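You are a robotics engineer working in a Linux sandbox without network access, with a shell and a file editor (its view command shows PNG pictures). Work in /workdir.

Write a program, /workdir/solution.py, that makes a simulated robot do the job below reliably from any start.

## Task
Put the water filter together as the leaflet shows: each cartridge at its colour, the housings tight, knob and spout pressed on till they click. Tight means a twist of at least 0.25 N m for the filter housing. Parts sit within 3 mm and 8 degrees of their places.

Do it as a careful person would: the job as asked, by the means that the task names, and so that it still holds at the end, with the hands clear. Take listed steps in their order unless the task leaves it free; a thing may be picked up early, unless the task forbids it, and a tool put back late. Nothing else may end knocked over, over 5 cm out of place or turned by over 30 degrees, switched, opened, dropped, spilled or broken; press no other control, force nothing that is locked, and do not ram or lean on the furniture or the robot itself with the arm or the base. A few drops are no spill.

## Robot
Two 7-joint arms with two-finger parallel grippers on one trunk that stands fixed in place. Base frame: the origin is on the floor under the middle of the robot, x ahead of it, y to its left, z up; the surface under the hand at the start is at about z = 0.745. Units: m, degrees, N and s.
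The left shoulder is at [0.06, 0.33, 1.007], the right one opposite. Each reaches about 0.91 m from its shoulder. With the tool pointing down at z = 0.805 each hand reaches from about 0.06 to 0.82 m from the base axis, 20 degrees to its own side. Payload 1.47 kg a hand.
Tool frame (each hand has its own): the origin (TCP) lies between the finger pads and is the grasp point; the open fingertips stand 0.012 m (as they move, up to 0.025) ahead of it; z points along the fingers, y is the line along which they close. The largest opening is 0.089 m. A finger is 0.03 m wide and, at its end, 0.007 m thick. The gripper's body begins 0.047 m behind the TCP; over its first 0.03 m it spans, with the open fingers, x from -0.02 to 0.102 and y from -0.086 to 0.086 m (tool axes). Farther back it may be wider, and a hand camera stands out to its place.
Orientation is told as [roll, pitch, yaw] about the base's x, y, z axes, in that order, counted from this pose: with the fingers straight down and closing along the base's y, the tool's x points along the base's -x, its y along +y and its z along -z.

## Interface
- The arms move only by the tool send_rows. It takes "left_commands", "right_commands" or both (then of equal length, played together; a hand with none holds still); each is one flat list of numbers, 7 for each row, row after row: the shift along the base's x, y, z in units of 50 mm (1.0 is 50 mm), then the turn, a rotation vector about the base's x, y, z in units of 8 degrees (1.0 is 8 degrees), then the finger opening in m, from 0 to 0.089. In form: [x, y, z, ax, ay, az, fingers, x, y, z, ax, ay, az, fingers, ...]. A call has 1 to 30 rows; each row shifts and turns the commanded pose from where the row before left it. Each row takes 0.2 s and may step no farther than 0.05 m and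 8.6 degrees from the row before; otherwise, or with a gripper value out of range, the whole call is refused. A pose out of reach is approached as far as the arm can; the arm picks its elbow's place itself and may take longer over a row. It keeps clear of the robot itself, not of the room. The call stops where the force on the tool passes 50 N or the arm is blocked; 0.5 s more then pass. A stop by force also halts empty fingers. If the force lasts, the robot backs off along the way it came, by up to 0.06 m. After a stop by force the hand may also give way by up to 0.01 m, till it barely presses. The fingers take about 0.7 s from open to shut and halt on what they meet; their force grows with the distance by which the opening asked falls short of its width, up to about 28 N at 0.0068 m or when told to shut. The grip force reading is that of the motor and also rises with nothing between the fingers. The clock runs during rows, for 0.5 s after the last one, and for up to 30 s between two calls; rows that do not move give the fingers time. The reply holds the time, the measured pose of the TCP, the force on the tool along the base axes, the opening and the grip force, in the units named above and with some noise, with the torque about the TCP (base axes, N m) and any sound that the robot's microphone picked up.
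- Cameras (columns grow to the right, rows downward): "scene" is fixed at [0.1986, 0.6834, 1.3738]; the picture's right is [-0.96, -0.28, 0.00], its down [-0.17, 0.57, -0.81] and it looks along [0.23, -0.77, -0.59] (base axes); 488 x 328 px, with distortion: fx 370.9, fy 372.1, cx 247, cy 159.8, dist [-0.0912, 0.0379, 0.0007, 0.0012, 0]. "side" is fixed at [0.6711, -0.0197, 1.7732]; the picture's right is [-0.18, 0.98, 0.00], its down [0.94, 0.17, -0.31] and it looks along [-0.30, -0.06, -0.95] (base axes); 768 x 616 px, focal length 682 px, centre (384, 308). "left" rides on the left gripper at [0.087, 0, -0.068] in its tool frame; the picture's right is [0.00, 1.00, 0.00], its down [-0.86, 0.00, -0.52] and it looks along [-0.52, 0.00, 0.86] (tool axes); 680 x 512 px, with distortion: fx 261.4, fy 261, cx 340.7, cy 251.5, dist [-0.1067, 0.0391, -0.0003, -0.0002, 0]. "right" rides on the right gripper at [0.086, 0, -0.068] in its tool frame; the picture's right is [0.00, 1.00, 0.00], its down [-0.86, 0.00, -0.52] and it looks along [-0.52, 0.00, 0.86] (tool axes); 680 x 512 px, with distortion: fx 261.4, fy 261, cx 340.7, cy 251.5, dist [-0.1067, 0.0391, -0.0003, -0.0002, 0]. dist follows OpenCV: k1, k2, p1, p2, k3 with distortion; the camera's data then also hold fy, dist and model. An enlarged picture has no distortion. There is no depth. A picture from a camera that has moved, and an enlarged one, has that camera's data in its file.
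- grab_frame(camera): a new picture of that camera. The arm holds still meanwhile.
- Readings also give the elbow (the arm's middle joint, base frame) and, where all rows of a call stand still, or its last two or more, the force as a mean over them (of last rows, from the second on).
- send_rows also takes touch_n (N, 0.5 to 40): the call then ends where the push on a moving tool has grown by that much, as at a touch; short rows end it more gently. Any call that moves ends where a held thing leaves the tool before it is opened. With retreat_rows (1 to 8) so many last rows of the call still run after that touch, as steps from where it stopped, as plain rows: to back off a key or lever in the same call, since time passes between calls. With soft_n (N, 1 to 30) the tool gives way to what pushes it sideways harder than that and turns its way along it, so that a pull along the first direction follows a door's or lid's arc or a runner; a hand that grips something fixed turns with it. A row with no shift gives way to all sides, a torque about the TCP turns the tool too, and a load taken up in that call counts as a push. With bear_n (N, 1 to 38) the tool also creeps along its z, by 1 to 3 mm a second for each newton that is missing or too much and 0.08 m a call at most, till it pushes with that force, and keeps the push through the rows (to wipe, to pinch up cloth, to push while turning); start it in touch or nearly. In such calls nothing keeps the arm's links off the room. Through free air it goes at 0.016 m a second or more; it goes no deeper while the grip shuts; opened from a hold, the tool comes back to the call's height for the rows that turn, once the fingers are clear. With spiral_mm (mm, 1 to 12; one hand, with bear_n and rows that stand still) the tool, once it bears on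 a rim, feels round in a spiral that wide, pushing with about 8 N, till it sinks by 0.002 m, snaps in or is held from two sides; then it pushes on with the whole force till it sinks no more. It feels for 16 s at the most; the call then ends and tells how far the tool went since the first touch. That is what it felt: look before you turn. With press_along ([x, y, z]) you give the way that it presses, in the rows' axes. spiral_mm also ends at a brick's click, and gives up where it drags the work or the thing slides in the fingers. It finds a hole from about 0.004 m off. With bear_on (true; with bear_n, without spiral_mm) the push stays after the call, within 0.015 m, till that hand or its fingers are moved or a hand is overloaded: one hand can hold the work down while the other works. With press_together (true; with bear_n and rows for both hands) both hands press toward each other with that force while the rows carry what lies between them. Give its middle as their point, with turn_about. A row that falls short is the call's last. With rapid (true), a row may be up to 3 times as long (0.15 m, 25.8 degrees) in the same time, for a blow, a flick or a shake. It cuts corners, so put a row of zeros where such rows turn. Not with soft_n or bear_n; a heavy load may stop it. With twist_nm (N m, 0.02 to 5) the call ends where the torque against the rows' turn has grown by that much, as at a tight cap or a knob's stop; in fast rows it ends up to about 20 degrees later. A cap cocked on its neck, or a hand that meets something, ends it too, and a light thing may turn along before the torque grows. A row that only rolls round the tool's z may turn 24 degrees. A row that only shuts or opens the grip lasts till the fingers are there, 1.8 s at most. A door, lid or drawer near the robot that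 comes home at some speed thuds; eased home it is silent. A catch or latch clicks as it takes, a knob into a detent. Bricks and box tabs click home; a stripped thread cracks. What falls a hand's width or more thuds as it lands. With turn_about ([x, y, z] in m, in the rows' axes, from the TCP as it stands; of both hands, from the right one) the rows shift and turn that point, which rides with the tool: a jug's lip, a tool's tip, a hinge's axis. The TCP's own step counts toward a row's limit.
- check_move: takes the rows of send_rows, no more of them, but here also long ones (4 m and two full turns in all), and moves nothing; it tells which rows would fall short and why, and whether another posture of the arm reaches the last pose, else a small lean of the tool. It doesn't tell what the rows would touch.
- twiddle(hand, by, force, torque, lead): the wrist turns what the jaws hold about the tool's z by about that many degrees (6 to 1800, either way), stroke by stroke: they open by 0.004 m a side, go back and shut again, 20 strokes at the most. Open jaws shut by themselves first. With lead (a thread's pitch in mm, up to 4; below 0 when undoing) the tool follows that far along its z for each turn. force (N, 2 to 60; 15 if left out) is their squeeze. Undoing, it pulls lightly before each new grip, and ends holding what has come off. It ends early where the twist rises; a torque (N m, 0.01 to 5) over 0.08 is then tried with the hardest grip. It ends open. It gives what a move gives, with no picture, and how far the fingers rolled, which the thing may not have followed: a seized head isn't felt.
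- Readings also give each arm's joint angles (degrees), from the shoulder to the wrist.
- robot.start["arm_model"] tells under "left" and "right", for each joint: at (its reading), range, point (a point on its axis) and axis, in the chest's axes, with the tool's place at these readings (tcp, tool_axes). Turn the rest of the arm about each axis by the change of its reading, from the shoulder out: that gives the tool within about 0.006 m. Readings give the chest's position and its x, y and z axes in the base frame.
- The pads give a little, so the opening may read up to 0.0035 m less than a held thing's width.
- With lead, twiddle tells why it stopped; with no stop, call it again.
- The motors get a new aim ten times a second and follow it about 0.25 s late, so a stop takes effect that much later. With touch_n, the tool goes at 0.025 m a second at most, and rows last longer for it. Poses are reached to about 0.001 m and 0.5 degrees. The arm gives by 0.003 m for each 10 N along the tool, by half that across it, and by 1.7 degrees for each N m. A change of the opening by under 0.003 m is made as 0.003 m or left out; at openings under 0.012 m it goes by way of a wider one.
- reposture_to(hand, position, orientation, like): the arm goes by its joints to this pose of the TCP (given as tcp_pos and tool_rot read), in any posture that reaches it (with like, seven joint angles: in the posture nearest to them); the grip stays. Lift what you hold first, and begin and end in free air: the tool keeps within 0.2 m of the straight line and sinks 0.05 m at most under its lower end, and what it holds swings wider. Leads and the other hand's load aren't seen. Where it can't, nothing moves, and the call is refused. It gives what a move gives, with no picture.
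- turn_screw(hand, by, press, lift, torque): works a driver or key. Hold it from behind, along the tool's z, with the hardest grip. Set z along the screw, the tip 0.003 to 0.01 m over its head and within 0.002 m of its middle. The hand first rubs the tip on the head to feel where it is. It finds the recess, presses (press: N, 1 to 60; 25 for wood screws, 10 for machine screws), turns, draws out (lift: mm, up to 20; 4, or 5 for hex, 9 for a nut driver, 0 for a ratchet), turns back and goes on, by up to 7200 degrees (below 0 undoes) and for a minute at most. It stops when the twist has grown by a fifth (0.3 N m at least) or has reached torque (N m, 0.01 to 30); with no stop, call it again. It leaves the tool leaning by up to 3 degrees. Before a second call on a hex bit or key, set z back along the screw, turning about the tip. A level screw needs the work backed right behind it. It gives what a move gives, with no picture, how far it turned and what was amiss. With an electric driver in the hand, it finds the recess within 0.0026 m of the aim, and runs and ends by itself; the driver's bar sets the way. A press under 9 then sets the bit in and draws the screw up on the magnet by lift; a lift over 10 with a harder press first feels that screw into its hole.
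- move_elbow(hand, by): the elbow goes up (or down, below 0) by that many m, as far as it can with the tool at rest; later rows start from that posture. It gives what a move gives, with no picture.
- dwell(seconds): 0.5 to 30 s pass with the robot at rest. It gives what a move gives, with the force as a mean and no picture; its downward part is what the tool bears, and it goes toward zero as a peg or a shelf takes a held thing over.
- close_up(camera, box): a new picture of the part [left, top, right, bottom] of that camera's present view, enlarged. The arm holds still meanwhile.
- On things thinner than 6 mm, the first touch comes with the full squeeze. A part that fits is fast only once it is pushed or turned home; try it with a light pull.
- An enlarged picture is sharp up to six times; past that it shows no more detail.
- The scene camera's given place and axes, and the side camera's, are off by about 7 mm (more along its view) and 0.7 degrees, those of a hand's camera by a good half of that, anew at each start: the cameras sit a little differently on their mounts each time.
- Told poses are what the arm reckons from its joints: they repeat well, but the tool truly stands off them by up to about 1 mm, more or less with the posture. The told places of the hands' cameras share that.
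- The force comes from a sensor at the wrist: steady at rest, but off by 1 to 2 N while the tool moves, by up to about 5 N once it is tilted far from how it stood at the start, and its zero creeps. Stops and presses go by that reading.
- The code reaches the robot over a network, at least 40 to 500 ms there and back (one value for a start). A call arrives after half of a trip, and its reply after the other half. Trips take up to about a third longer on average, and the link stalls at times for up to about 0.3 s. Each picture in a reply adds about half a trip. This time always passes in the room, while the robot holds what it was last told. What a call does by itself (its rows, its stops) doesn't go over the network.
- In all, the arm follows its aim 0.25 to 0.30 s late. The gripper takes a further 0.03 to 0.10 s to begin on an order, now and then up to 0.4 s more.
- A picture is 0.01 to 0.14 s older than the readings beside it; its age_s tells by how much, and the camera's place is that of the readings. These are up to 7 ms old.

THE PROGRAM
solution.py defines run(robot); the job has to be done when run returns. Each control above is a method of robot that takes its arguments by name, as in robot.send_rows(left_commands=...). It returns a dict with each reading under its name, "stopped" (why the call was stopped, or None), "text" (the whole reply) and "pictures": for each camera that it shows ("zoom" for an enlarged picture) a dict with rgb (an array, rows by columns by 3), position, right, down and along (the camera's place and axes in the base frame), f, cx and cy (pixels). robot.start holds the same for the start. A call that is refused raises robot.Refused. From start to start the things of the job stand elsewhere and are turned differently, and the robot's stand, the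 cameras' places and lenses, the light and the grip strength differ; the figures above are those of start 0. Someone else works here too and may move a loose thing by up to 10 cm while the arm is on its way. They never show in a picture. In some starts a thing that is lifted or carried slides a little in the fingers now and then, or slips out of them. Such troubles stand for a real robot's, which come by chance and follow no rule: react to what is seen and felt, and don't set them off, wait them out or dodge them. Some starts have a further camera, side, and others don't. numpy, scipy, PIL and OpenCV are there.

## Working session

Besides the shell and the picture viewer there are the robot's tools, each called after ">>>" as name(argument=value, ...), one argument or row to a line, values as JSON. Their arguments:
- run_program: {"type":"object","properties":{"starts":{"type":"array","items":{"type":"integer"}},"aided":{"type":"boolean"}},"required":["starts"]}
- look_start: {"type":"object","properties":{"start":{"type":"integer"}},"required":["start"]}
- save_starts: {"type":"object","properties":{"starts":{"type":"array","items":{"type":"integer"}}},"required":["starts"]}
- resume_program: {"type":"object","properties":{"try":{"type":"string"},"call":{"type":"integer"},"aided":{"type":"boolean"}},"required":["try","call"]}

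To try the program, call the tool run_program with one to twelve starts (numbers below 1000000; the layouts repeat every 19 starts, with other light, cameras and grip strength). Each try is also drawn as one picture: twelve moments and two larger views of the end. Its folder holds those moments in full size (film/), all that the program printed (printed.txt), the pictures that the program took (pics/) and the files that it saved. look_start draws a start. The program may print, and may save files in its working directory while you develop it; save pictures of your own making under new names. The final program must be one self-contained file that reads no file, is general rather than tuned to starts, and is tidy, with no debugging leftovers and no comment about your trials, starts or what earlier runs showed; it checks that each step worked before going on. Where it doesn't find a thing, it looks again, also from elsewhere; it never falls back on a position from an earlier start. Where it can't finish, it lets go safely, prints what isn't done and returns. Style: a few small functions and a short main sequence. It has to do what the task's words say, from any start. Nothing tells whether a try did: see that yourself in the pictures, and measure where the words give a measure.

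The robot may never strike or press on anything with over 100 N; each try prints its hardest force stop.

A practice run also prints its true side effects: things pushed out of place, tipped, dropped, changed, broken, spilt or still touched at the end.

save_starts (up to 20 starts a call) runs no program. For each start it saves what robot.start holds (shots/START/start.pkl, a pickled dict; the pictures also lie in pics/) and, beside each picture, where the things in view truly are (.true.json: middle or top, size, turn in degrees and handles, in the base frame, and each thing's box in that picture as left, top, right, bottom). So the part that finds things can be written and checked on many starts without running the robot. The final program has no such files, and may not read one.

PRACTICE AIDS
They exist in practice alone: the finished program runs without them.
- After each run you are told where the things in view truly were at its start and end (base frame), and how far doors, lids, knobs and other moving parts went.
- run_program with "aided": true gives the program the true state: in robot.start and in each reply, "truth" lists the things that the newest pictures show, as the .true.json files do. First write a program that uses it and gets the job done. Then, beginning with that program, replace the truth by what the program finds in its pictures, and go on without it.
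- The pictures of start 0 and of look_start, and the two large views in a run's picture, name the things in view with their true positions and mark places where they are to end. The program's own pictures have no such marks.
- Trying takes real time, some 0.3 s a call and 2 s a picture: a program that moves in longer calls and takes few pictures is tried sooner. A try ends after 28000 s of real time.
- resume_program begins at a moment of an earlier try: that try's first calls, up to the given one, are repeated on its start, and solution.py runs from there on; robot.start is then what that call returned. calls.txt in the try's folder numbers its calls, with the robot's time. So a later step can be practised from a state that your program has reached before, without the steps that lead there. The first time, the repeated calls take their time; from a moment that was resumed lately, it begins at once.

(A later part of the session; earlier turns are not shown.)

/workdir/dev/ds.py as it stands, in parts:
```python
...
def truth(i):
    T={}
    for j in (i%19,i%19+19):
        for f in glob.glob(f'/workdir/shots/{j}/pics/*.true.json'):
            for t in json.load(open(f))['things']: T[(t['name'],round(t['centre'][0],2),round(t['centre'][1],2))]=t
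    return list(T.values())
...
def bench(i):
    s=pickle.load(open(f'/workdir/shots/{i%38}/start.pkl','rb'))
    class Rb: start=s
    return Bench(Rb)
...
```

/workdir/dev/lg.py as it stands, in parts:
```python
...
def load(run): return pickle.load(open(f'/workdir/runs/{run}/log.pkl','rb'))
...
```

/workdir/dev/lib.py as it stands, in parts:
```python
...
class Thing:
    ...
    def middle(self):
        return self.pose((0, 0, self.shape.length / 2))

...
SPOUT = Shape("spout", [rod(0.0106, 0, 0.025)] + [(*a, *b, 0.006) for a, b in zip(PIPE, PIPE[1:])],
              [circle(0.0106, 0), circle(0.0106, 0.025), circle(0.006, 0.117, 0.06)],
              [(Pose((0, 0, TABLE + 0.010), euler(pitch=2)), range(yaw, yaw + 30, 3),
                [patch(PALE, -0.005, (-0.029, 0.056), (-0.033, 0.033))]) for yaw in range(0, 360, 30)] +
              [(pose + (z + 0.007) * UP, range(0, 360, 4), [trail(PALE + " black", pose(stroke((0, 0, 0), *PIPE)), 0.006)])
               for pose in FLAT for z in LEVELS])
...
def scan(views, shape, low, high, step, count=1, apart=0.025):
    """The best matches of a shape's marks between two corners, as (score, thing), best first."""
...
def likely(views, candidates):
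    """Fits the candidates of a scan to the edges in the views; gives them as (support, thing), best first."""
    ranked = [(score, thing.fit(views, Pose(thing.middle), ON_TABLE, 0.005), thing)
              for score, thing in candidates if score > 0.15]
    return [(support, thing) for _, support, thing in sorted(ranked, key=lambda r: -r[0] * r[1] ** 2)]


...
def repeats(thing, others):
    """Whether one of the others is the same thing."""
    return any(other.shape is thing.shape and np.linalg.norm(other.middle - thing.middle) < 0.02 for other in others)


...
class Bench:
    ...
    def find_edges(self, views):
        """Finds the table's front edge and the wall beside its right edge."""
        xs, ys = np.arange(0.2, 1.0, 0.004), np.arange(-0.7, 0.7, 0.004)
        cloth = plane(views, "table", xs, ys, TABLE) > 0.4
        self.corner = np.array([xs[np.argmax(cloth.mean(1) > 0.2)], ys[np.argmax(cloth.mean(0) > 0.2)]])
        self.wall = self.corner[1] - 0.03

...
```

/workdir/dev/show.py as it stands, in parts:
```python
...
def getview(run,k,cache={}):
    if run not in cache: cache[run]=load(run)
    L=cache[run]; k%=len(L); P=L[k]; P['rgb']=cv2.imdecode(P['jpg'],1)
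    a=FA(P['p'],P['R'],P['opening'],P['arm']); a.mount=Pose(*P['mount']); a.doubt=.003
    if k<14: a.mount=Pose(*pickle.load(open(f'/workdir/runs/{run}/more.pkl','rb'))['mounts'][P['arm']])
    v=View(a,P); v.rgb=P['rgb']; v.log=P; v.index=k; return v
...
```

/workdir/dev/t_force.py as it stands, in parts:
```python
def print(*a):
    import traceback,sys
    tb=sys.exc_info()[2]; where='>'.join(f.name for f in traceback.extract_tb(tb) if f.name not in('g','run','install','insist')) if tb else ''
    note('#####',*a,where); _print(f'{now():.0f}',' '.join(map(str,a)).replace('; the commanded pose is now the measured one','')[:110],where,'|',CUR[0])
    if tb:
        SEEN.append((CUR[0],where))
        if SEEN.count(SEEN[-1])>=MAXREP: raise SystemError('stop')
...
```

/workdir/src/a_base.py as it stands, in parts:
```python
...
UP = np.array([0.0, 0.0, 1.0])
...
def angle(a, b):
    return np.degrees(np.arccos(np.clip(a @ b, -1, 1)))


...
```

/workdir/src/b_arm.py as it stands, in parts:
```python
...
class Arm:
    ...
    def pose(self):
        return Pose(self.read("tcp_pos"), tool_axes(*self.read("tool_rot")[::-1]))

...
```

```bash
cd /workdir && cat src/h_work.py src/i_main.py; cat dev/hooks.py dev/t_main.py dev/t_force.py; cat mk.sh
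```

```text
# ---------------------------------------------------------------- handling

IN_HAND = (0.002, 0.001, 0.002, 0.01, 0.04, 0.02)      # how a held thing may differ from a first guess
LEVEL = (0.002, 0.002, 0, 0, 0, 0.002)                 # the same for a thing whose height is known


def approach(bench, arm, thing, grasp, opening):
    """Brings the hand to where it has a thing in view and can go straight in to the grasp."""
    arm.visits.append(thing.middle)
    bench.make_room(arm)
    arm.grip(opening)
    bench.travel(arm, (thing.pose @ grasp).back(standoff(thing, grasp.inverse())))


def find_again(bench, arm, thing):
    """Makes sure from close by that a thing lies as expected, and corrects its pose."""
    view, before = arm.look(2 if thing.shape.length < 0.1 else 1), thing.pose
    support = thing.search([view], Pose(thing.middle), ON_TABLE, bench.others(thing))
    if support < 0.6 * thing.support or np.linalg.norm(thing.pose.p - before.p) > 0.015:
        thing.pose = before
        raise Trouble("it is not where it was")


def close_in(arm, thing, grasp):
    """Goes straight in to a grasp, feeling for anything in the way."""
    pose = thing.pose @ grasp
    arm.settle(pose.back(standoff(thing, grasp.inverse()) - 0.02))
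    if not arm.move(pose.back(0.005), touch_n=5):
        arm.move(pose, step=0.002, touch_n=5)
    if np.linalg.norm(pose.p - arm.pose.p) > 0.003:
        raise Trouble("the fingers met something on the way in")


def seize(arm, thing, grip, grasp):
    close_in(arm, thing, grasp)
    if abs(arm.grip(0) - grip.width) > 0.004:
        arm.grip(grip.opening)
        raise Trouble("the fingers did not close on it")
    arm.held, arm.hold, arm.style, arm.origin = thing, arm.pose.inverse() @ thing.pose, grip, thing.pose


def let_go(arm):
    """Opens the fingers and draws back; gives the thing that was held."""
    thing, arm.held = arm.held, None
    thing.pose = arm.pose @ arm.hold
    arm.grip(min(arm.style.opening, arm.style.width * 1.45))
    arm.go(arm.pose.back(standoff(thing, arm.hold)), step=0.015)
    return thing


def pick_up(bench, things, seat=None):
    """Picks up the handiest of these things; gives the arm that holds it."""
    thing, arm, grip, grasp = choose(bench, things, GRIPS[things[0].shape], bench.arms, seat)
    approach(bench, arm, thing, grasp, grip.opening)
    find_again(bench, arm, thing)
    seize(arm, thing, grip, grasp)
    bench.loose.remove(thing)
    bench.rise(arm)
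    return arm


def take(bench, seat):
    """Picks up a part for a seat, after moving another part out of its way if need be."""
    things = [thing for thing in bench.loose if thing.shape is seat.shape]
    if not things:
        raise Trouble("it is not in sight")
    with suppress(Blocked):
        return pick_up(bench, things, seat)
    others = [thing for thing in bench.loose if thing not in things and gaps(thing, things[0]).min() < 0.08]
    for neighbour in sorted(others, key=lambda thing: gaps(thing, things[0]).min())[:1]:
        if bench.examine(neighbour):
            set_down(bench, pick_up(bench, [neighbour]))
    return pick_up(bench, things, seat)


def meeting(bench, giver, taker):
    """Where to hold a part out so that both hands lean alike."""
    shape, options = giver.held.shape, []
    pitch = angle(giver.hold.axis, -UP) / 2
    for yaw, spin in product((90, 70, 110), range(0, 360, 90) if shape is SPOUT else (0,)):
        axes = euler(taker.side * yaw, pitch) @ euler(spin)
        thing = Thing(shape, Pose((0.42, 0.09 - 0.04 * taker.side, 1.07), axes) @ Pose((0, 0, -shape.length / 2)))
        cost, twist = stance(bench, giver, thing, giver.hold, giver.style.opening, bench.obstacles())
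        options.append((cost + abs(yaw - 90) / 20, thing.pose @ (twist or Pose())))
    return min(options, key=lambda option: option[0])[1]


def hand_over(bench, giver, seat):
    """Holds out a part that was not upright, for the other hand to take it by its top; gives that arm."""
    taker, thing = bench.partner(giver), giver.held
    thing.pose = meeting(bench, giver, taker)
    offer = thing.pose @ giver.hold.inverse()
    hand = [offer(gripper_cloud(opening)) for opening in (giver.style.width, giver.style.opening)]
    _, _, grip, grasp = choose(bench, [thing], [grip for grip in GRIPS[thing.shape] if grip.from_top], [taker], seat, hand)
    bench.travel(giver, offer)
    taker.grip(grip.opening)
    taker.swing((thing.pose @ grasp).back(0.18))
    taker.go((thing.pose @ grasp).back(standoff(thing, grip.hold)))
    if thing.search([taker.look()], Pose(offer.p), (0.003,) * 3 + (0.04,) * 3) < 0.3:
        raise Trouble("it does not sit in the fingers as it should")
    seize(taker, thing, grip, grasp)
    let_go(giver)
    return taker


def line_up(bench, arm, seat, twist):
    """Hovers over a seat and lines the held part up with it by sight; gives the tool's pose at the seat."""
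    part = arm.held
    for _ in range(4):
        view, part.pose, base = arm.look(), arm.pose @ arm.hold, Thing(seat.base.shape, seat.base.pose)
        if part.search([view], arm.pose, IN_HAND) < 0.45:
            raise Trouble("it does not sit in the fingers as it should")
        if base.fit([view], Pose(seat.pose.p), LEVEL, others=bench.others(seat.base) + [part]) < 0.4:
            if base.shape is not MANIFOLD:
                raise Trouble(f"the {base.shape.name} does not show clearly")
            base = seat.base      # it is fixed, and only hidden by the part
        arm.hold = arm.pose.inverse() @ part.pose
        goal = base.pose @ seat.offset @ twist @ arm.hold.inverse()
        arm.settle(goal + seat.hover * UP)
        if np.linalg.norm(arm.pose.p - view.tool.p) < 0.0015:
            break
    return goal


def lower(arm, goal):
    """Pushes the held part down into its seat, feeling round for the way in if it stays on a rim."""
    for feel in ({}, {}, dict(spiral_mm=4), dict(spiral_mm=6)):
        arm.move(arm.pose + min(0, goal.p[2] - arm.pose.p[2]) * UP, step=0.002, touch_n=4)
        arm.send([np.zeros(6)] * 10, bear_n=15, press_along=[0, 0, -1], **feel)
        if abs(arm.read("opening") - arm.style.width) > 0.004:
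            raise Trouble("it has left the fingers")
        if arm.pose.p[2] < goal.p[2] + 0.002:
            return
    raise Trouble("it does not go into its seat")


def check_seated(bench, arm, part, pose):
    """Makes sure by sight that a part has come to rest at this pose."""
    part.pose = pose
    support = part.search([arm.look()], pose, ON_TABLE, bench.others(part))
    if support < 0.4 or np.linalg.norm(part.pose.p - pose.p) > 0.0045:
        part.pose = pose
        raise Trouble("it does not sit in its place")


def put(bench, arm, seat):
    """Brings the held part to its seat and lets go of it there."""
    bench.make_room(arm)
    _, twist = seat.stance(bench, arm, arm.style, arm.hold)
    if not twist:
        raise Trouble("this hand does not reach its place")
    bench.travel(arm, seat.pose @ twist @ arm.hold.inverse() + seat.hover * UP)
    goal = line_up(bench, arm, seat, twist)
    if seat.drop:
        arm.move(goal, step=0.002, touch_n=3)
    else:
        lower(arm, goal)
    bench.loose.append(arm.held)
    check_seated(bench, arm, let_go(arm), seat.pose + -seat.drop * UP)


def set_down(bench, arm):
    """Stands the held part on a free spot, or else puts it back, or else lowers it onto a free spot as it hangs."""
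    part, obstacles = arm.held, bench.obstacles()
    spots = grid((bench.corner[0] + 0.08, 0.64), (bench.wall + 0.15, 0.33), (TABLE, TABLE), step=0.03)
    room = np.minimum(cKDTree(obstacles[:, :2]).query(spots[:, :2])[0], 0.11) - 0.02 * np.abs(spots[:, 1])
    spots = spots[np.argsort(-room)[:6]]
    goal = Pose(spots[0] + arm.hold(part.shape.cloud)[:, 2].max() * UP, tool_axes())
    for pose in [Pose(spot) for spot in spots if part.shape is not SPOUT] + [arm.origin]:
        _, twist = stance(bench, arm, Thing(part.shape, pose), arm.hold, arm.style.opening, obstacles)
        if twist:
            goal = pose @ twist @ arm.hold.inverse()
            break
    bench.make_room(arm)
    bench.travel(arm, goal + 0.04 * UP)
    with suppress(Trouble):
        lower(arm, goal)
    bench.loose.append(let_go(arm))


def touch_top(arm, pose):
    """Feels for the top of a part with the shut fingertips; gives how far it stands above this pose of the tool."""
    arm.grip(0)
    arm.settle(pose + 0.012 * UP)
    arm.move(pose + -0.004 * UP, step=0.001, touch_n=3)
    return arm.pose.p[2] - pose.p[2]


def screw(bench, seat):
    """Screws a housing that stands on its boss down till it is tight."""
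    housing, home = seat.part, seat.pose + -0.0088 * UP
    _, arm, grip, grasp = choose(bench, [housing], GRIPS[HOUSING][:1], bench.arms)
    approach(bench, arm, housing, grasp, grip.opening)
    check_seated(bench, arm, housing, Pose((*home.p[:2], housing.pose.p[2]), housing.pose.R))
    housing.pose.p = (housing.pose.p + (*home.p[:2], housing.pose.p[2])) / 2
    close_in(arm, housing, grasp)
    for _ in range(3):
        if "torque" in str(arm.call("twiddle", hand=arm.name, by=1440, force=25, torque=0.4, lead=3)):
            break
    else:
        raise Trouble("it does not get tight")
    housing.pose.p[2] = home.p[2]
    arm.grip(grip.opening)
    arm.go(arm.pose.back(standoff(housing, grip.hold)))
    excess = touch_top(arm, Pose(home((0, 0, 0.141 + fingertip(0))), arm.pose.R))
    arm.go(arm.pose + 0.03 * UP)
    if abs(excess) > 0.002:
        raise Trouble("it is tight, but not all the way down")


def press(bench, seat):
    """Pushes a part home with the shut fingertips, toward its foot and harder and harder, till it clicks."""
    part = seat.part
    _, arm, grip, grasp = choose(bench, [part], PUSHES[part.shape], bench.arms)
    approach(bench, arm, part, grasp, 0)
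    check_seated(bench, arm, part, seat.pose)
    pose, tare = part.pose @ grasp, arm.read("wrist_force")
    line, shift = unit(pose.back(-fingertip(0)).p - part.pose.p), np.zeros(3)
    touch_top(arm, pose)
    while not arm.clicks and arm.pose.p[2] > pose.p[2] - 0.006:
        push = arm.read("wrist_force") - tare
        if np.linalg.norm(push) > 46:
            break
        step = 3e-4 * (push - (push @ line) * line) - 0.0012 * line
        if arm.send([np.r_[step, 0, 0, 0], np.zeros(6)]):
            break
        shift += step
    if not arm.state["stopped"]:
        arm.send([np.r_[-shift / 4, 0, 0, 0]] * 4)
    arm.go(pose + 0.04 * UP)
    if not arm.clicks:
        raise Trouble("it does not click")
# ---------------------------------------------------------------- the job

def read_labels(views, manifold):
    """The colours of the labels beside the three bosses."""
    labels = [manifold.pose(grid((-0.040, -0.034), (y - 0.018, y + 0.018), (0, 0), step=0.003)) for _, y in BOSSES]

    def amount(colour, points):
        return sum(np.sum(view.sample(view.shares[colour], view.project(points)[None]) * view.sees(points)) for view in views)
    return max(permutations(CARTRIDGES), key=lambda colours: sum(map(amount, colours, labels)))


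def prepare(bench, attempt):
    """Finds everything; gives the seats in the order of the leaflet."""
    views = bench.survey(attempt)
    bench.find_edges(views)
    bench.manifold = manifold = scan(views, MANIFOLD, bench.corner, (0.75, 0.3), 0.003)[0][1]
    for arm in bench.arms:
        bench.calibrate(arm)
    bench.take_stock(views)
    cartridges = [Seat(CARTRIDGES[colour], manifold, (*boss, 0.012), 0.018)
                  for boss, colour in zip(BOSSES, read_labels(views, manifold))]
    return [*(Seat(RING, manifold, (*boss, 0.0232), 0.008, drop=0.0232) for boss in BOSSES), *cartridges,
            *(Seat(STOPPER, seat.part, (0, 0, 0.088), 0.007) for seat in cartridges),
            *(Seat(HOUSING, manifold, (*boss, 0.0128), 0.113) for boss in BOSSES),
            Seat(KNOB, manifold, (*KNOB_PIN, 0), 0.012), Seat(SPOUT, manifold, (*SPOUT_PIN, 0), 0.016, yaw=-90)]


def install(bench, attempt, seat):
    """Brings a part to its seat, unless one is there already, and makes it fast."""
    if attempt:
        bench.take_stock(bench.survey(attempt), seat.shape)
    if seat.part not in bench.fitted:
        if not any(map(seat.holds, bench.loose)):
            arm = take(bench, seat)
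            put(bench, arm if arm.style.from_top else hand_over(bench, arm, seat), seat)
        placed = min(bench.loose, key=lambda thing: not seat.holds(thing))
        seat.part.pose = placed.pose
        bench.loose.remove(placed)
        bench.fitted.append(seat.part)
    if seat.shape is HOUSING:
        screw(bench, seat)
    if seat.shape in PUSHES and not any(arm.clicks for arm in bench.arms):
        press(bench, seat)


def clear_hands(bench):
    """Lets go of whatever is held, safely, and lifts both hands away."""
    for arm in sorted(bench.arms, key=lambda arm: arm.held is not None):
        if arm.held and arm.grip(0) > arm.style.width / 2:
            set_down(bench, arm)
        arm.held = None
        if arm.pose.axis[2] > -0.85:
            arm.go(arm.pose.back(0.08))
        bench.rise(arm)


def insist(bench, name, step, *arguments):
    """Does a step; after trouble, frees the hands and tries again."""
    for attempt in range(7):
        try:
            if attempt:
                clear_hands(bench)
            return step(bench, attempt, *arguments)
        except Trouble as trouble:
            print(f"Trouble with the {name}: {trouble}")
    raise Trouble(f"the {name} and all that comes after it")


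def run(robot):
    bench = Bench(robot)
    try:
        for seat in insist(bench, "first look", prepare):
            for arm in bench.arms:
                arm.clicks = 0
            insist(bench, seat.shape.name, install, seat)
    except Trouble as trouble:
        print("Not done:", trouble)
    for _ in range(3):
        with suppress(Trouble):
            return clear_hands(bench)
# ---- development hooks
import pickle, time
LOG=[]; NOTES=[]; B=[None]; CALLS=[0]
def now(): return max(a.state['time_s'] for a in B[0].arms)
def note(*a): NOTES.append(f'{now():.0f} c{CALLS[0]} '+' '.join(str(x) for x in a))
_vinit=View.__init__
def vinit(self,arm,picture):
    _vinit(self,arm,picture); self.index=len(LOG); CALLS[0]+=1
    LOG.append(dict({k:v for k,v in picture.items() if k!='rgb'},jpg=cv2.imencode('.png',picture['rgb'])[1],arm=arm.name,p=arm.pose.p,R=arm.pose.R,opening=self.opening,mount=(arm.mount.p,arm.mount.R),t=arm.state['time_s'],fits=[]))
View.__init__=vinit
def logged(f):
    def fit(self,views,*a,**k):
        import sys; who=sys._getframe(1).f_code.co_name
        p0=self.pose; t0=time.process_time(); s=f(self,views,*a,**k)
        if who not in('<listcomp>','likely','attempt','leaflet_clouds') and len(views)<3:
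            for v in views: LOG[v.index]['fits'].append((self.shape.name,(p0.p,p0.R),(self.pose.p,self.pose.R),s))
            note('  fit',who,f'v{views[0].index}',self.shape.name[:9],f'{s:.2f}','d',((self.pose.p-p0.p)*1000).round(1),'r',Rotation.from_matrix(self.pose.R@p0.R.T).as_rotvec(degrees=True).round(1),'at',self.pose.p.round(4),f'tilt {angle(self.pose.axis,UP):.0f}')
        return s
    return fit
Thing.fit=logged(Thing.fit); Thing.search=logged(Thing.search)
_call=Arm.call
def call(self,control,**k):
    CALLS[0]+=1; t=self.state['time_s']; s=_call(self,control,**k)
    opt={a:b for a,b in k.items() if a in('touch_n','bear_n','spiral_mm','by')}
    if 'leant' in self.state['text']: _print('LEANT',now(),control,[l for l in self.state['text'].split('\n') if 'leant' in l],self.read('joint angles'))
    if s or opt or self.state.get('heard') or np.abs(self.read('wrist_force')).max()>6: note('  ',self.name[0],control,opt,self.pose.p.round(4),'F',self.read('wrist_force'),'o',self.read('opening'),str(s or '')[:110],self.state.get('heard') or '')
    return s
Arm.call=call
def trace(name):
    f=globals()[name]
    def g(*a,**k):
        t0=time.process_time(); r=f(*a,**k); x=''
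        if name=='choose': x=f'{r[0].shape.name} {r[0].middle.round(3)} {r[1].name} tilt {angle((r[0].pose@r[3]).axis,-UP):.0f} roll {r[1].bearings(r[0].pose@r[3])[1]:.0f} cpu {time.process_time()-t0:.1f}'
        if name=='seize': x=f'{a[0].read("opening")} {a[0].hold.p.round(4)}'
        if name=='touch_top': x=f'{r*1000:.1f}'
        if name=='lower': x=f'{((a[0].pose.p-a[1].p)*1000).round(1)}'
        note(name,x); return r
    globals()[name]=g
for n in('choose','seize','lower','hand_over','put','screw','press','touch_top'): trace(n)
def dump(**more):
    b=B[0]; more.update(mounts={a.name:(a.mount.p,a.mount.R) for a in b.arms},manifold=b.manifold and (b.manifold.pose.p,b.manifold.pose.R))
    pickle.dump(LOG,open('log.pkl','wb')); pickle.dump(more,open('more.pkl','wb')); open('notes.txt','w').write('\n'.join(NOTES)+'\n')
_run=run; _Bench=Bench.__init__
def binit(self,robot): _Bench(self,robot); B[0]=self
Bench.__init__=binit
_print=print; SEEN=[]
def print(*a):
    import traceback,sys
    tb=sys.exc_info()[2]; where='>'.join(f.name for f in traceback.extract_tb(tb) if f.name not in('g','run','install','insist')) if tb else ''
    note('#####',*a,where); _print(f'{now():.0f}',' '.join(map(str,a)).replace('; the commanded pose is now the measured one','')[:110],where,'|',CUR[0])
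    if tb:
        SEEN.append((CUR[0],where))
        if SEEN.count(SEEN[-1])>=MAXREP: raise SystemError('stop')
CUR=['']; MAXREP=3
_install=install
def install(bench,attempt,seat):
    CUR[0]=f'{seat.shape.name[:4]}{seat.offset.p[1]:+.2f}' if seat.shape is not STOPPER else 'stop-'+seat.base.shape.name[:3]; note('=====',CUR[0]); _install(bench,attempt,seat)
_ts=Bench.take_stock
def ts(self,V,*a):
    _ts(self,V,*a); note('stock',f'v{V[0].index}',[(t.shape.name[:3],*t.middle.round(3).tolist(),int(angle(t.pose.axis,UP))) for t in self.loose])
Bench.take_stock=ts
def run(robot):
    try: _run(robot)
    except SystemError: pass
    finally: dump()
def print(*a):
    import traceback,sys
    tb=sys.exc_info()[2]; where='>'.join(f.name for f in traceback.extract_tb(tb) if f.name not in('g','run','install','insist')) if tb else ''
    note('#####',*a,where); _print(f'{now():.0f}',' '.join(map(str,a)).replace('; the commanded pose is now the measured one','')[:110],where,'|',CUR[0])
    if tb:
        SEEN.append((CUR[0],where))
        if SEEN.count(SEEN[-1])>=MAXREP: raise SystemError('stop')
CUR=['']; MAXREP=3
_install=install
def install(bench,attempt,seat):
    CUR[0]=f'{seat.shape.name[:4]}{seat.offset.p[1]:+.2f}' if seat.shape is not STOPPER else 'stop-'+seat.base.shape.name[:3]; note('=====',CUR[0]); _install(bench,attempt,seat)
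_ts=Bench.take_stock
def ts(self,V,*a):
    _ts(self,V,*a); note('stock',f'v{V[0].index}',[(t.shape.name[:3],*t.middle.round(3).tolist(),int(angle(t.pose.axis,UP))) for t in self.loose])
Bench.take_stock=ts
def run(robot):
    try: _run(robot)
    except SystemError: pass
    finally: dump()

# practice only: lets parts fall on purpose, to try the recovery
_take=take; DROPPED=[]; MAXREP=4
def take(bench,seat):
    arm=_take(bench,seat); sh=seat.shape; n=DROPPED.count(sh); rng=np.random.default_rng(int(abs(arm.origin.p[0])*1e6))
    if n<DROPS.get(sh.name[:3],0) and CUR[0] not in DROPPED:
        DROPPED.extend([sh,CUR[0]]); base=arm.origin@arm.hold.inverse()
        if sh in(STOPPER,KNOB):
            bearing=heading(base.p-arm.shoulder); p=base.p*[1,1,0]+.9*UP
            arm.swing(Pose(p+.12*UP,tool_axes(bearing,-rng.uniform(45,75)))); arm.go(arm.pose+-.11*UP)
        else: arm.go(Pose(base.p+(0,0,.07)+rng.normal(0,.006,3),euler(0,*rng.normal(0,4,2))@base.R))
        arm.opening=min(.089,arm.style.opening+.01); arm.send([np.zeros(6)]*3); arm.held=None
        raise Trouble('DROPPED')
    return arm
DROPS=dict(rin=1,sed=1,sto=2,hou=1,kno=1,spo=1)
cd /workdir; cat src/*.py > dev/lib.py; cat dev/lib.py dev/hooks.py dev/${1:-t_main}.py > solution.py; python -c "import solution"
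```

View /workdir/start0/pics/000_side.png

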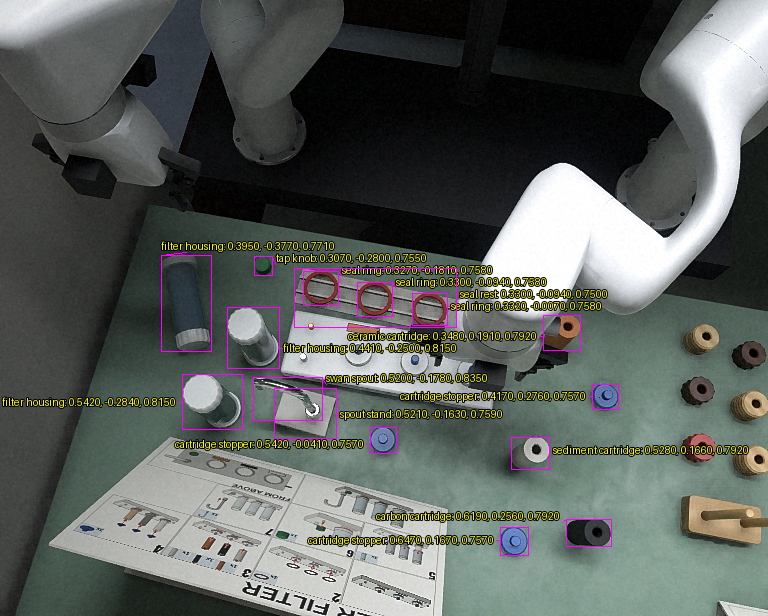

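```bash
cd /workdir && ls runs | tail -40; ls dev; cat dev/t_ex6.py dev/show.py dev/ed.py; python - <<'E'
import json,glob
for n in range(19):
    fs=glob.glob(f'shots/{n}/**/*.true.json',recursive=True)
    T={}
    for f in fs:
        d=json.load(open(f))
        for t in (d if isinstance(d,list) else d.get('things',d)):
            T[t['name']]=t
    sp=[ (k,v.get('middle') or v.get('top')) for k,v in T.items() if 'spout' in k]
    print(n,sp)
E
```

```text
015_start2
015_start5
016_start0
016_start12
016_start16
016_start2
016_start3
016_start7
017_start2
018_start2
019_start16
020_start16
021_start16
022_start3
023_start3
024_start39
024_start42
024_start44
024_start46
024_start47
024_start51
024_start52
024_start55
024_start56
026_start39
026_start47
026_start52
026_start56
027_start52
028_start16
028_start2
028_start39
028_start47
028_start52
028_start56
029_start13
029_start47
029_start52
029_start8
030_start13
dims.py
dims2.py
dims3.py
ds.py
ed.py
fstat.py
hooks.py
lg.py
lib.py
m1.py
m2.py
man.json
meas.py
mkres.py
montage.py
mount0L.pkl
n.sh
show.py
src_028
t_52.py
t_cal.py
t_cls.py
t_col.py
t_det.py
t_drop.py
t_ex0.py
t_ex1.py
t_ex2.py
t_ex3.py
t_ex4.py
t_ex5.py
t_ex6.py
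t_fa.py
t_fall.py
t_force.py
t_fr.py
t_fr2.py
t_fr3.py
t_ik.py
t_main.py
t_meet.py
t_meet2.py
t_plan.py
t_sp.py
t_sp2.py
t_stock.py
t_survey.py
t_sw.py
t_top.py
x0.py
x1.py
x2.py
x3.py
x4.py
from show import *
import time
ims=[]
for run,k0,n,c in(('029_start8',157,6,(0.591,-0.1)),('029_start8',179,6,(0.591,-0.1)),('028_start2',82,4,(.724,-.08))):
    V=[getview(run,k) for k in range(k0,k0+n)]; xs=np.arange(c[0]-.12,c[0]+.12,.002); ys=np.arange(c[1]-.16,c[1]+.16,.002)
    for z in(.018,.037): ims.append(plane(V,'white grey black',xs,ys,TABLE+z)[::-1,::-1])
    t0=time.time(); F=scan(V,SPOUT,(.3,-.42),(.88,.55),.003,4); sc={id(t):s for s,t in F}; L=likely(V,F); print(run,time.time()-t0)
    for s,t in L[:10]: print('  ',round(float(sc[id(t)]),2),round(s,2),t.middle.round(3),int(angle(t.pose.axis,UP)))
sheet(ims,cols=3,w=420)
# show.py RUN:VIEW ...   draws the views with their fits
from ds import *
import sys
SHP={s.name:s for s in list(KIT)+[MANIFOLD]}
def getview(run,k,cache={}):
    if run not in cache: cache[run]=load(run)
    L=cache[run]; k%=len(L); P=L[k]; P['rgb']=cv2.imdecode(P['jpg'],1)
    a=FA(P['p'],P['R'],P['opening'],P['arm']); a.mount=Pose(*P['mount']); a.doubt=.003
    if k<14: a.mount=Pose(*pickle.load(open(f'/workdir/runs/{run}/more.pkl','rb'))['mounts'][P['arm']])
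    v=View(a,P); v.rgb=P['rgb']; v.log=P; v.index=k; return v
if __name__=='__main__':
    ims=[];lab=[];w=500
    for x in sys.argv[1:]:
        if ':' not in x: w=int(x); continue
        run,k=x.split(':'); run=run.replace('_','_start') if 'start' not in run else run; v=getview(run,int(k)); F=v.log['fits'][:4]
        ims.append(draw(v,[Thing(SHP[f[0]],Pose(*f[2])) for f in F])); lab.append(f'{x} t{v.log["t"]:.0f} '+' '.join(f'{f[3]:.2f}' for f in F))
    sheet(ims,cols=min(3,len(ims)),w=w,labels=lab)
def sub(p,old,new):
    s=open(p).read(); assert s.count(old)==1,(p,old,s.count(old)); open(p,'w').write(s.replace(old,new))
def between(p,a,b,new):
    s=open(p).read(); i=s.index(a); j=s.index(b,i) if b else len(s); open(p,'w').write(s[:i]+new+s[j:])
0 [('swan spout', None), ('spout stand', None)]
1 [('swan spout', None), ('spout stand', None)]
2 [('swan spout', None)]
3 [('swan spout', None)]
4 [('swan spout', None)]
5 [('swan spout', None), ('spout stand', None)]
6 [('swan spout', None), ('spout stand', None)]
7 [('swan spout', None), ('spout stand', None)]
8 [('swan spout', None), ('spout stand', None)]
9 [('swan spout', None)]
10 [('swan spout', None), ('spout stand', None)]
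11 [('swan spout', None)]
12 [('swan spout', None)]
13 [('swan spout', None), ('spout stand', None)]
14 [('swan spout', None), ('spout stand', None)]
15 [('swan spout', None), ('spout stand', None)]
16 [('swan spout', None)]
17 [('swan spout', None)]
18 [('swan spout', None)]
```

```bash
cd /workdir && cat dev/ds.py dev/t_stock.py dev/fstat.py dev/lg.py; python - <<'E'
import json,glob
f=glob.glob('shots/0/**/*.true.json',recursive=True)[0]
d=json.load(open(f)); print(type(d), (d if isinstance(d,list) else d['things'])[0])
E
cat runs/030_start13/printed.txt | head; ls runs/030_start13
```

```text
from lib import *
from lg import *
import json,glob
class FA:
    def __init__(s,p,R,w,name): s.pose=Pose(p,R); s.w=w; s.mount=CAMERA; s.doubt=.008; s.name=name
    def read(s,k): return s.w
def truth(i):
    T={}
    for j in (i%19,i%19+19):
        for f in glob.glob(f'/workdir/shots/{j}/pics/*.true.json'):
            for t in json.load(open(f))['things']: T[(t['name'],round(t['centre'][0],2),round(t['centre'][1],2))]=t
    return list(T.values())
def startviews(i):
    s=pickle.load(open(f'/workdir/shots/{i}/start.pkl','rb'))
    class Rb: start=s
    out=[]
    for n in('left','right'):
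        v=View(Arm(Rb,n),s['pictures'][n]); v.rgb=s['pictures'][n]['rgb']; v.truth=json.load(open(f'/workdir/shots/{i}/pics/000_{n}.true.json'))['things']; out.append(v)
    return out
def survey(run):
    out=[];arms={}
    for P in load(run):
        a=arms.setdefault(P['arm'],FA(P['p'],P['R'],P['opening'],P['arm'])); a.pose=Pose(P['p'],P['R']); a.w=P['opening']
        v=View(a,P); v.rgb=P['rgb']; v.truth=P.get('truth'); out.append(v)
    return out
def oldlog(run):
    out=[];arms={}
    for P in load(run):
        n=P['cam']; r=P['r']; a=arms.setdefault(n,FA((0,0,0),np.eye(3),0,n)); a.doubt=.003
        a.pose=Pose(r[n+'_tcp_pos'],tool_axes(*r[n+'_tool_rot'][::-1])); a.w=r[n+'_opening']
        v=View(a,P); v.rgb=P['rgb']; v.tag=P['tag']; v.truth=r.get('truth'); out.append(v)
    return out
def draw(v,things,reach=.001,others=()):
    im=v.rgb.copy()
    if np.median(im)<70: im=np.clip(im*(90/np.median(im)),0,255).astype(np.uint8)
    for t in things:
        m=t.match(v,reach,others)
        if not m: continue
        _,p,px,n,f=m[0]
        u=v.project(t.pose(p)); m=np.abs(((u-px)*n).sum(1))
        for a,ok,mm in zip(u,f,m): cv2.circle(im,(int(a[0]*8),int(a[1]*8)),12,(255,255,0) if ok and mm<.0004 else (255,0,255),-1,cv2.LINE_AA,3)
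    return im
def views(run,final=True):
    out=[];arms={}
    try: more=pickle.load(open(f'/workdir/runs/{run}/more.pkl','rb'))
    except Exception: more={}
    for P in load(run):
        P['rgb']=cv2.imdecode(P['jpg'],1)
        a=arms.setdefault(P['arm'],FA(P['p'],P['R'],P['opening'],P['arm'])); a.pose=Pose(P['p'],P['R']); a.w=P['opening']; a.mount=Pose(*P['mount']); a.doubt=.003
        v=View(a,P); v.rgb=P['rgb']; v.log=P; out.append(v)
    for n,m in more.get('mounts',{}).items(): arms[n].mount=Pose(*m)
    return out,more
def bench(i):
    s=pickle.load(open(f'/workdir/shots/{i%38}/start.pkl','rb'))
    class Rb: start=s
    return Bench(Rb)
def topmap(b,extra=()):
    im=np.zeros((560,900,3),np.uint8); f=lambda p:(int((.7-p[1])/.0015),int((1.05-p[0])/.0015))
    for P,c in [(b.clutter,(1,1,1))]+[(t.pose(t.shape.cloud),(.3,1,.3)) for t in b.loose+b.fitted]+[(e,(1,.3,.3)) for e in extra]:
        for p in P[np.argsort(P[:,2])]: cv2.circle(im,f(p),2,tuple(float(x*min(255,60+(p[2]-TABLE)*1100)) for x in c),-1)
    cv2.line(im,f((0,b.wall)),f((1.1,b.wall)),(255,0,0)); return im
from ds import *
import sys,time
from t_det import SH,mid
out=[]
for run in sys.argv[1:]:
    V,more=views(run); i=int(run.split('start')[1]); b=bench(i); b.manifold=Thing(MANIFOLD,Pose(*more['manifold'])); t0=time.time(); b.take_stock(V[:4]); T=truth(i)
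    print(run,round(time.time()-t0,1),b.wall,len(b.clutter),[(t.shape.name[:4],round(1000*min(np.linalg.norm(mid(t)-x['centre']) for x in T),1)) for t in b.loose])
    out+=[topmap(b),draw(V[5],[b.manifold],others=b.loose)]
sheet(out,cols=2,w=750)
import sys,re,glob,collections,numpy as np
D=collections.defaultdict(list)
for pat in sys.argv[1:]:
  for f in glob.glob(f'/workdir/runs/{pat}*/notes.txt'):
    cur=''
    for l in open(f):
        w=l.split()
        if len(w)>3 and w[2]=='=====': cur=w[3][:4]
        if len(w)>6 and w[2]=='fit':
            s=[x for x in w[5:8] if re.fullmatch(r'[01]\.\d\d',x)]
            if s: D[w[3],cur,w[5][:5]].append(float(s[0]))
        if len(w)>3 and w[2]=='find_again':
            s=l.split(']')[1].split()
            if s: D['again',cur,''].append(float(s[0]))
for k in sorted(D): v=np.sort(D[k]); print(k,len(v),v[:5],np.median(v).round(2))
import pickle, cv2, numpy as np
def load(run): return pickle.load(open(f'/workdir/runs/{run}/log.pkl','rb'))
def sheet(ims,out='m1',cols=3,w=640,labels=None):
    t=[]
    for k,i in enumerate(ims):
        i=i['rgb'] if isinstance(i,dict) else i
        if i.ndim==2: i=np.dstack([i]*3)
        if i.dtype!=np.uint8: i=np.clip(i*255,0,255).astype(np.uint8)
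        h=int(w*.753); s=min(w/i.shape[1],h/i.shape[0])
        j=cv2.resize(i,(int(i.shape[1]*s),int(i.shape[0]*s)),interpolation=cv2.INTER_AREA if s<1 else cv2.INTER_LINEAR)
        c=np.zeros((h,w,3),np.uint8); c[:j.shape[0],:j.shape[1]]=j[:h,:w]
        cv2.putText(c,str(labels[k] if labels else k),(3,14),0,.5,(255,255,0),1); t.append(c)
    while len(t)%cols: t.append(np.zeros_like(t[0]))
    cv2.imwrite(f'/workdir/view/{out}.png',np.vstack([np.hstack(t[i:i+cols]) for i in range(0,len(t),cols)])[:,:,::-1])
<class 'dict'> {'name': 'seal ring', 'centre': [0.332, -0.007, 0.758], 'size': [0.055, 0.055, 0.004], 'yaw': -2.0, 'tilt': 0, 'foot_top_z': [0.756, 0.76], 'box': [412, 293, 447, 325]}
[ 0.3454 -0.1325  1.0062] [ 58.9  22.9   2.8  79.   -7.   88.8 -26.3] [0.142  0.1898 1.2561] [ 0.2798 -0.2417  1.1196] [-0.1201 -0.282   1.2392]
time_s: 1964.0
left_tcp_pos: [0.3454, -0.1325, 1.0062]
left_tool_rot: [-0.5, -12.2, 91.4]
left_wrist_force: [0.0, -0.8, -0.6]
left_wrist_torque: [0.13, -0.03, 0.0]
left_opening: 0.0435
left_grip_force: 0.1
left_joint angles: [58.9, 22.9, 2.8, 79.0, -7.0, 88.8, -26.3]
left_elbow: [0.142, 0.1898, 1.2561]
calls.txt
film
film.png
pics
printed.txt
solution.py
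```

```bash
cd /workdir/dev && python - <<'E'
from ds import *
import collections
R=collections.defaultdict(list)
for i in range(19):
    for t in truth(i): R[t['name']].append((i,*t['centre'],t['tilt']))
for k,v in R.items():
    v=np.array(v); print(k.ljust(22),len(v),v[:,1:4].min(0),v[:,1:4].max(0),sorted(set(v[:,4].astype(int).tolist())))
print(np.array(R['swan spout']))
E
cat t_det.py | head -30
```

```text
seal ring              57 [ 0.327 -0.181  0.758] [0.495 0.182 0.758] [0]
sediment cartridge     19 [0.426 0.091 0.792] [0.761 0.307 0.792] [0]
cartridge stopper      57 [ 0.339 -0.135  0.757] [0.816 0.45  0.757] [0]
carbon cartridge       19 [0.45  0.163 0.792] [0.781 0.38  0.792] [0]
ceramic cartridge      19 [ 0.338 -0.028  0.792] [0.697 0.285 0.792] [0]
filter housing         57 [ 0.395 -0.439  0.771] [ 0.807 -0.148  0.815] [0, 91]
swan spout             19 [ 0.52  -0.24   0.835] [0.753 0.028 0.835] [2]
tap knob               19 [ 0.307 -0.314  0.755] [ 0.494 -0.089  0.755] [0]
seal rest              19 [ 0.33  -0.094  0.75 ] [0.486 0.097 0.75 ] [0]
spout stand            13 [ 0.521 -0.17   0.759] [0.7   0.031 0.759] [0]
ribbed roller          6 [0.455 0.36  0.765] [0.455 0.51  0.765] [0]
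brown studded roller   2 [0.435 0.36  0.76 ] [0.465 0.585 0.76 ] [0]
red studded roller     2 [0.47 0.51 0.76] [0.47 0.66 0.76] [0]
leaflet                2 [ 0.718 -0.063  0.878] [0.756 0.008 0.878] [0]
end knob               1 [0.465 0.582 0.757] [0.465 0.582 0.757] [0]
wooden dowel           1 [0.565 0.373 0.821] [0.565 0.373 0.821] [0]
[[ 0.00e+00  5.20e-01 -1.78e-01  8.35e-01  2.00e+00]
 [ 1.00e+00  6.77e-01 -6.50e-02  8.35e-01  2.00e+00]
 [ 2.00e+00  7.53e-01  2.80e-02  8.35e-01  2.00e+00]
 [ 3.00e+00  6.78e-01 -4.40e-02  8.35e-01  2.00e+00]
 [ 4.00e+00  6.93e-01 -1.42e-01  8.35e-01  2.00e+00]
 [ 5.00e+00  6.30e-01 -1.85e-01  8.35e-01  2.00e+00]
 [ 6.00e+00  6.06e-01 -9.90e-02  8.35e-01  2.00e+00]
 [ 7.00e+00  6.96e-01 -4.80e-02  8.35e-01  2.00e+00]
 [ 8.00e+00  6.36e-01 -2.50e-02  8.35e-01  2.00e+00]
 [ 9.00e+00  6.54e-01 -1.20e-01  8.35e-01  2.00e+00]
 [ 1.00e+01  5.84e-01 -1.83e-01  8.35e-01  2.00e+00]
 [ 1.10e+01  7.26e-01 -1.91e-01  8.35e-01  2.00e+00]
 [ 1.20e+01  7.27e-01 -6.50e-02  8.35e-01  2.00e+00]
 [ 1.30e+01  6.35e-01 -4.00e-03  8.35e-01  2.00e+00]
 [ 1.40e+01  6.48e-01  1.70e-02  8.35e-01  2.00e+00]
 [ 1.50e+01  6.71e-01 -1.05e-01  8.35e-01  2.00e+00]
 [ 1.60e+01  7.41e-01 -1.73e-01  8.35e-01  2.00e+00]
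 [ 1.70e+01  5.50e-01 -2.40e-01  8.35e-01  2.00e+00]
 [ 1.80e+01  6.78e-01 -6.80e-02  8.35e-01  2.00e+00]]
from ds import *
import sys,time
SH={'seal ring':(RING,3),'sediment cartridge':(CARTRIDGES['white'],1),'carbon cartridge':(CARTRIDGES['black'],1),'ceramic cartridge':(CARTRIDGES['orange'],1),'cartridge stopper':(STOPPER,3),'filter housing':(HOUSING,3),'tap knob':(KNOB,1),'swan spout':(SPOUT,1)}
def mid(t): return t.pose([.028 if t.shape is SPOUT else 0,0,t.shape.rods[:,5].max()/2])
def cal(V):
    m=scan(V,MANIFOLD,(.3,-.3),(.75,.3),.003)[0][1]
    for n in('left','right'):
        W=[v for v in V if v.arm.name==n]; M=[]
        for v in W:
            t=scan([v],MANIFOLD,m.pose.p-.02,m.pose.p+.02,.002)[0][1]; s=t.fit([v],Pose(t.pose.p),[.005,.005,.005,0,0,.03],.005); M+=t.match(v,.003)
        t.pose.p[2]=.775; sp=[.005,.005,0,0,0,.03]+[.004]*3+[.007]*3
        t.adjust(M,Pose(t.pose.p),sp,.006); t.adjust(M,Pose(t.pose.p),sp,.002); s=t.fit(W,Pose(t.pose.p),sp); W[0].arm.doubt=.004

    return t
if __name__=='__main__':
  for run in sys.argv[1:]:
    V=survey(run); T=truth(int(run.split('start')[1])); o=run+':'; m=cal(V)
    for n,(sh,c) in SH.items():
        t0=time.time(); F=scan(V,sh,(.3,-.48),(.86,.5),.003,c+2); o+=f'\n  {n[:8]}'
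        for s,t in F[:c+2]:
            try: e=t.fit([v for v in V if v.sees(mid(t))],Pose(mid(t)),[.003,.003,0,0,0,.05],.005)
            except Exception: e=0
            d=min([np.linalg.norm(mid(t)-x['centre']) for x in T if x['name']==n]+[1])
            o+=f' {s:.2f}/{e:.2f}'+(f'[{d*1000:.0f}]' if d<.02 else f'({t.pose.p[0]:.2f},{t.pose.p[1]:.2f})')+(f'y{heading(t.pose.R[:,0]):.0f}' if sh in(SPOUT,MANIFOLD) else '')
    print(o)
```

```bash
cd /workdir && sh mk.sh && cd dev && cat > t_sp3.py <<'E'
from show import *
import time,sys
for run in sys.argv[1:]:
    V=[getview(run,k) for k in range(6 if run>'029' else 4)]; i=int(run.split('start')[1]); T=truth(i); c=[t['centre'] for t in T if t['name']=='swan spout'][0]
    b=bench(i); b.find_edges(V)
    t0=time.time(); F=scan(V,SPOUT,b.corner,(.88,.55),.003,4); sc={id(t):s for s,t in F}; t1=time.time(); L=likely(V,F); print(run,round(t1-t0,1),round(time.time()-t1,1),len(L),c)
    seen=[]
    for s,t in L:
        if not repeats(t,seen) and len(seen)<6: seen.append(t); print('  ',round(float(sc[id(t)]),2),round(s,2),t.middle.round(3),int(angle(t.pose.axis,UP)),'TRUE'*int(np.linalg.norm(t.pose((.028,0,.08))-c)<.012))
E
python t_sp3.py 028_start16 028_start2 028_start39 028_start56 029_start13 029_start47 029_start52 029_start8
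```

```text
028_start16 4.3 3.8 72 [0.741, -0.173, 0.835]
   0.72 0.79 [ 0.73  -0.148  0.832] 1 TRUE
   0.52 0.45 [0.878 0.426 0.832] 1 
   0.38 0.52 [0.858 0.423 0.832] 2 
   0.33 0.54 [ 0.797 -0.52   0.782] 89 
   0.35 0.5 [0.816 0.496 0.782] 89 
   0.36 0.48 [0.819 0.471 0.782] 89 
028_start2 4.1 4.3 72 [0.753, 0.028, 0.835]
   0.75 0.72 [0.737 0.049 0.832] 1 TRUE
   0.23 0.55 [ 0.685 -0.389  0.782] 89 
   0.35 0.41 [0.442 0.048 0.752] 89 
   0.4 0.35 [0.733 0.03  0.832] 2 TRUE
   0.33 0.38 [0.437 0.071 0.752] 89 
   0.38 0.35 [0.461 0.027 0.832] 2 
028_start39 4.2 4.5 72 [0.677, -0.065, 0.835]
   0.59 0.69 [ 0.673 -0.04   0.832] 1 TRUE
   0.35 0.49 [0.865 0.556 0.832] 1 
   0.56 0.35 [ 0.675 -0.062  0.832] 1 
   0.28 0.44 [0.409 0.112 0.752] 89 
   0.33 0.39 [0.399 0.019 0.782] 89 
   0.34 0.38 [0.457 0.011 0.752] 89 
028_start56 4.3 4.6 72 [0.678, -0.068, 0.835]
   0.69 0.7 [ 0.685 -0.042  0.832] 1 TRUE
   0.67 0.38 [ 0.683 -0.064  0.832] 1 
   0.33 0.44 [0.43  0.04  0.752] 89 
   0.39 0.36 [0.457 0.031 0.832] 1 
   0.33 0.39 [0.434 0.124 0.752] 89 
   0.41 0.34 [0.455 0.118 0.832] 1 
029_start13 4.9 6.4 72 [0.635, -0.004, 0.835]
   0.74 0.71 [0.645 0.022 0.832] 1 TRUE
   0.36 0.46 [0.424 0.004 0.752] 89 
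   0.35 0.45 [0.435 0.091 0.752] 89 
   0.41 0.39 [ 0.395 -0.01   0.832] 1 
   0.39 0.4 [ 0.396 -0.032  0.832] 1 
   0.38 0.4 [0.412 0.079 0.832] 2 
029_start47 5.0 6.5 72 [0.654, -0.12, 0.835]
   0.72 0.72 [ 0.658 -0.093  0.832] 1 TRUE
   0.72 0.36 [ 0.656 -0.114  0.832] 1 
   0.4 0.38 [ 0.659 -0.072  0.832] 1 
   0.34 0.4 [0.429 0.059 0.752] 89 
   0.38 0.37 [ 0.657 -0.134  0.832] 1 
   0.33 0.39 [0.423 0.124 0.752] 89 
029_start52 4.7 6.4 72 [0.648, 0.017, 0.835]
   0.66 0.68 [0.638 0.042 0.832] 1 TRUE
   0.34 0.54 [ 0.42  -0.065  0.752] 89 
   0.38 0.46 [0.423 0.023 0.752] 89 
   0.41 0.4 [0.395 0.015 0.832] 2 
   0.41 0.39 [ 0.395 -0.057  0.832] 2 
   0.31 0.43 [0.373 0.026 0.752] 89 
029_start8 5.0 5.9 72 [0.636, -0.025, 0.835]
   0.73 0.74 [0.642 0.003 0.832] 1 TRUE
   0.46 0.69 [0.874 0.545 0.832] 1 
   0.49 0.55 [0.849 0.536 0.832] 2 
   0.31 0.47 [0.851 0.51  0.752] 89 
   0.42 0.4 [0.825 0.535 0.832] 2 
   0.72 0.3 [ 0.636 -0.022  0.832] 1 
```

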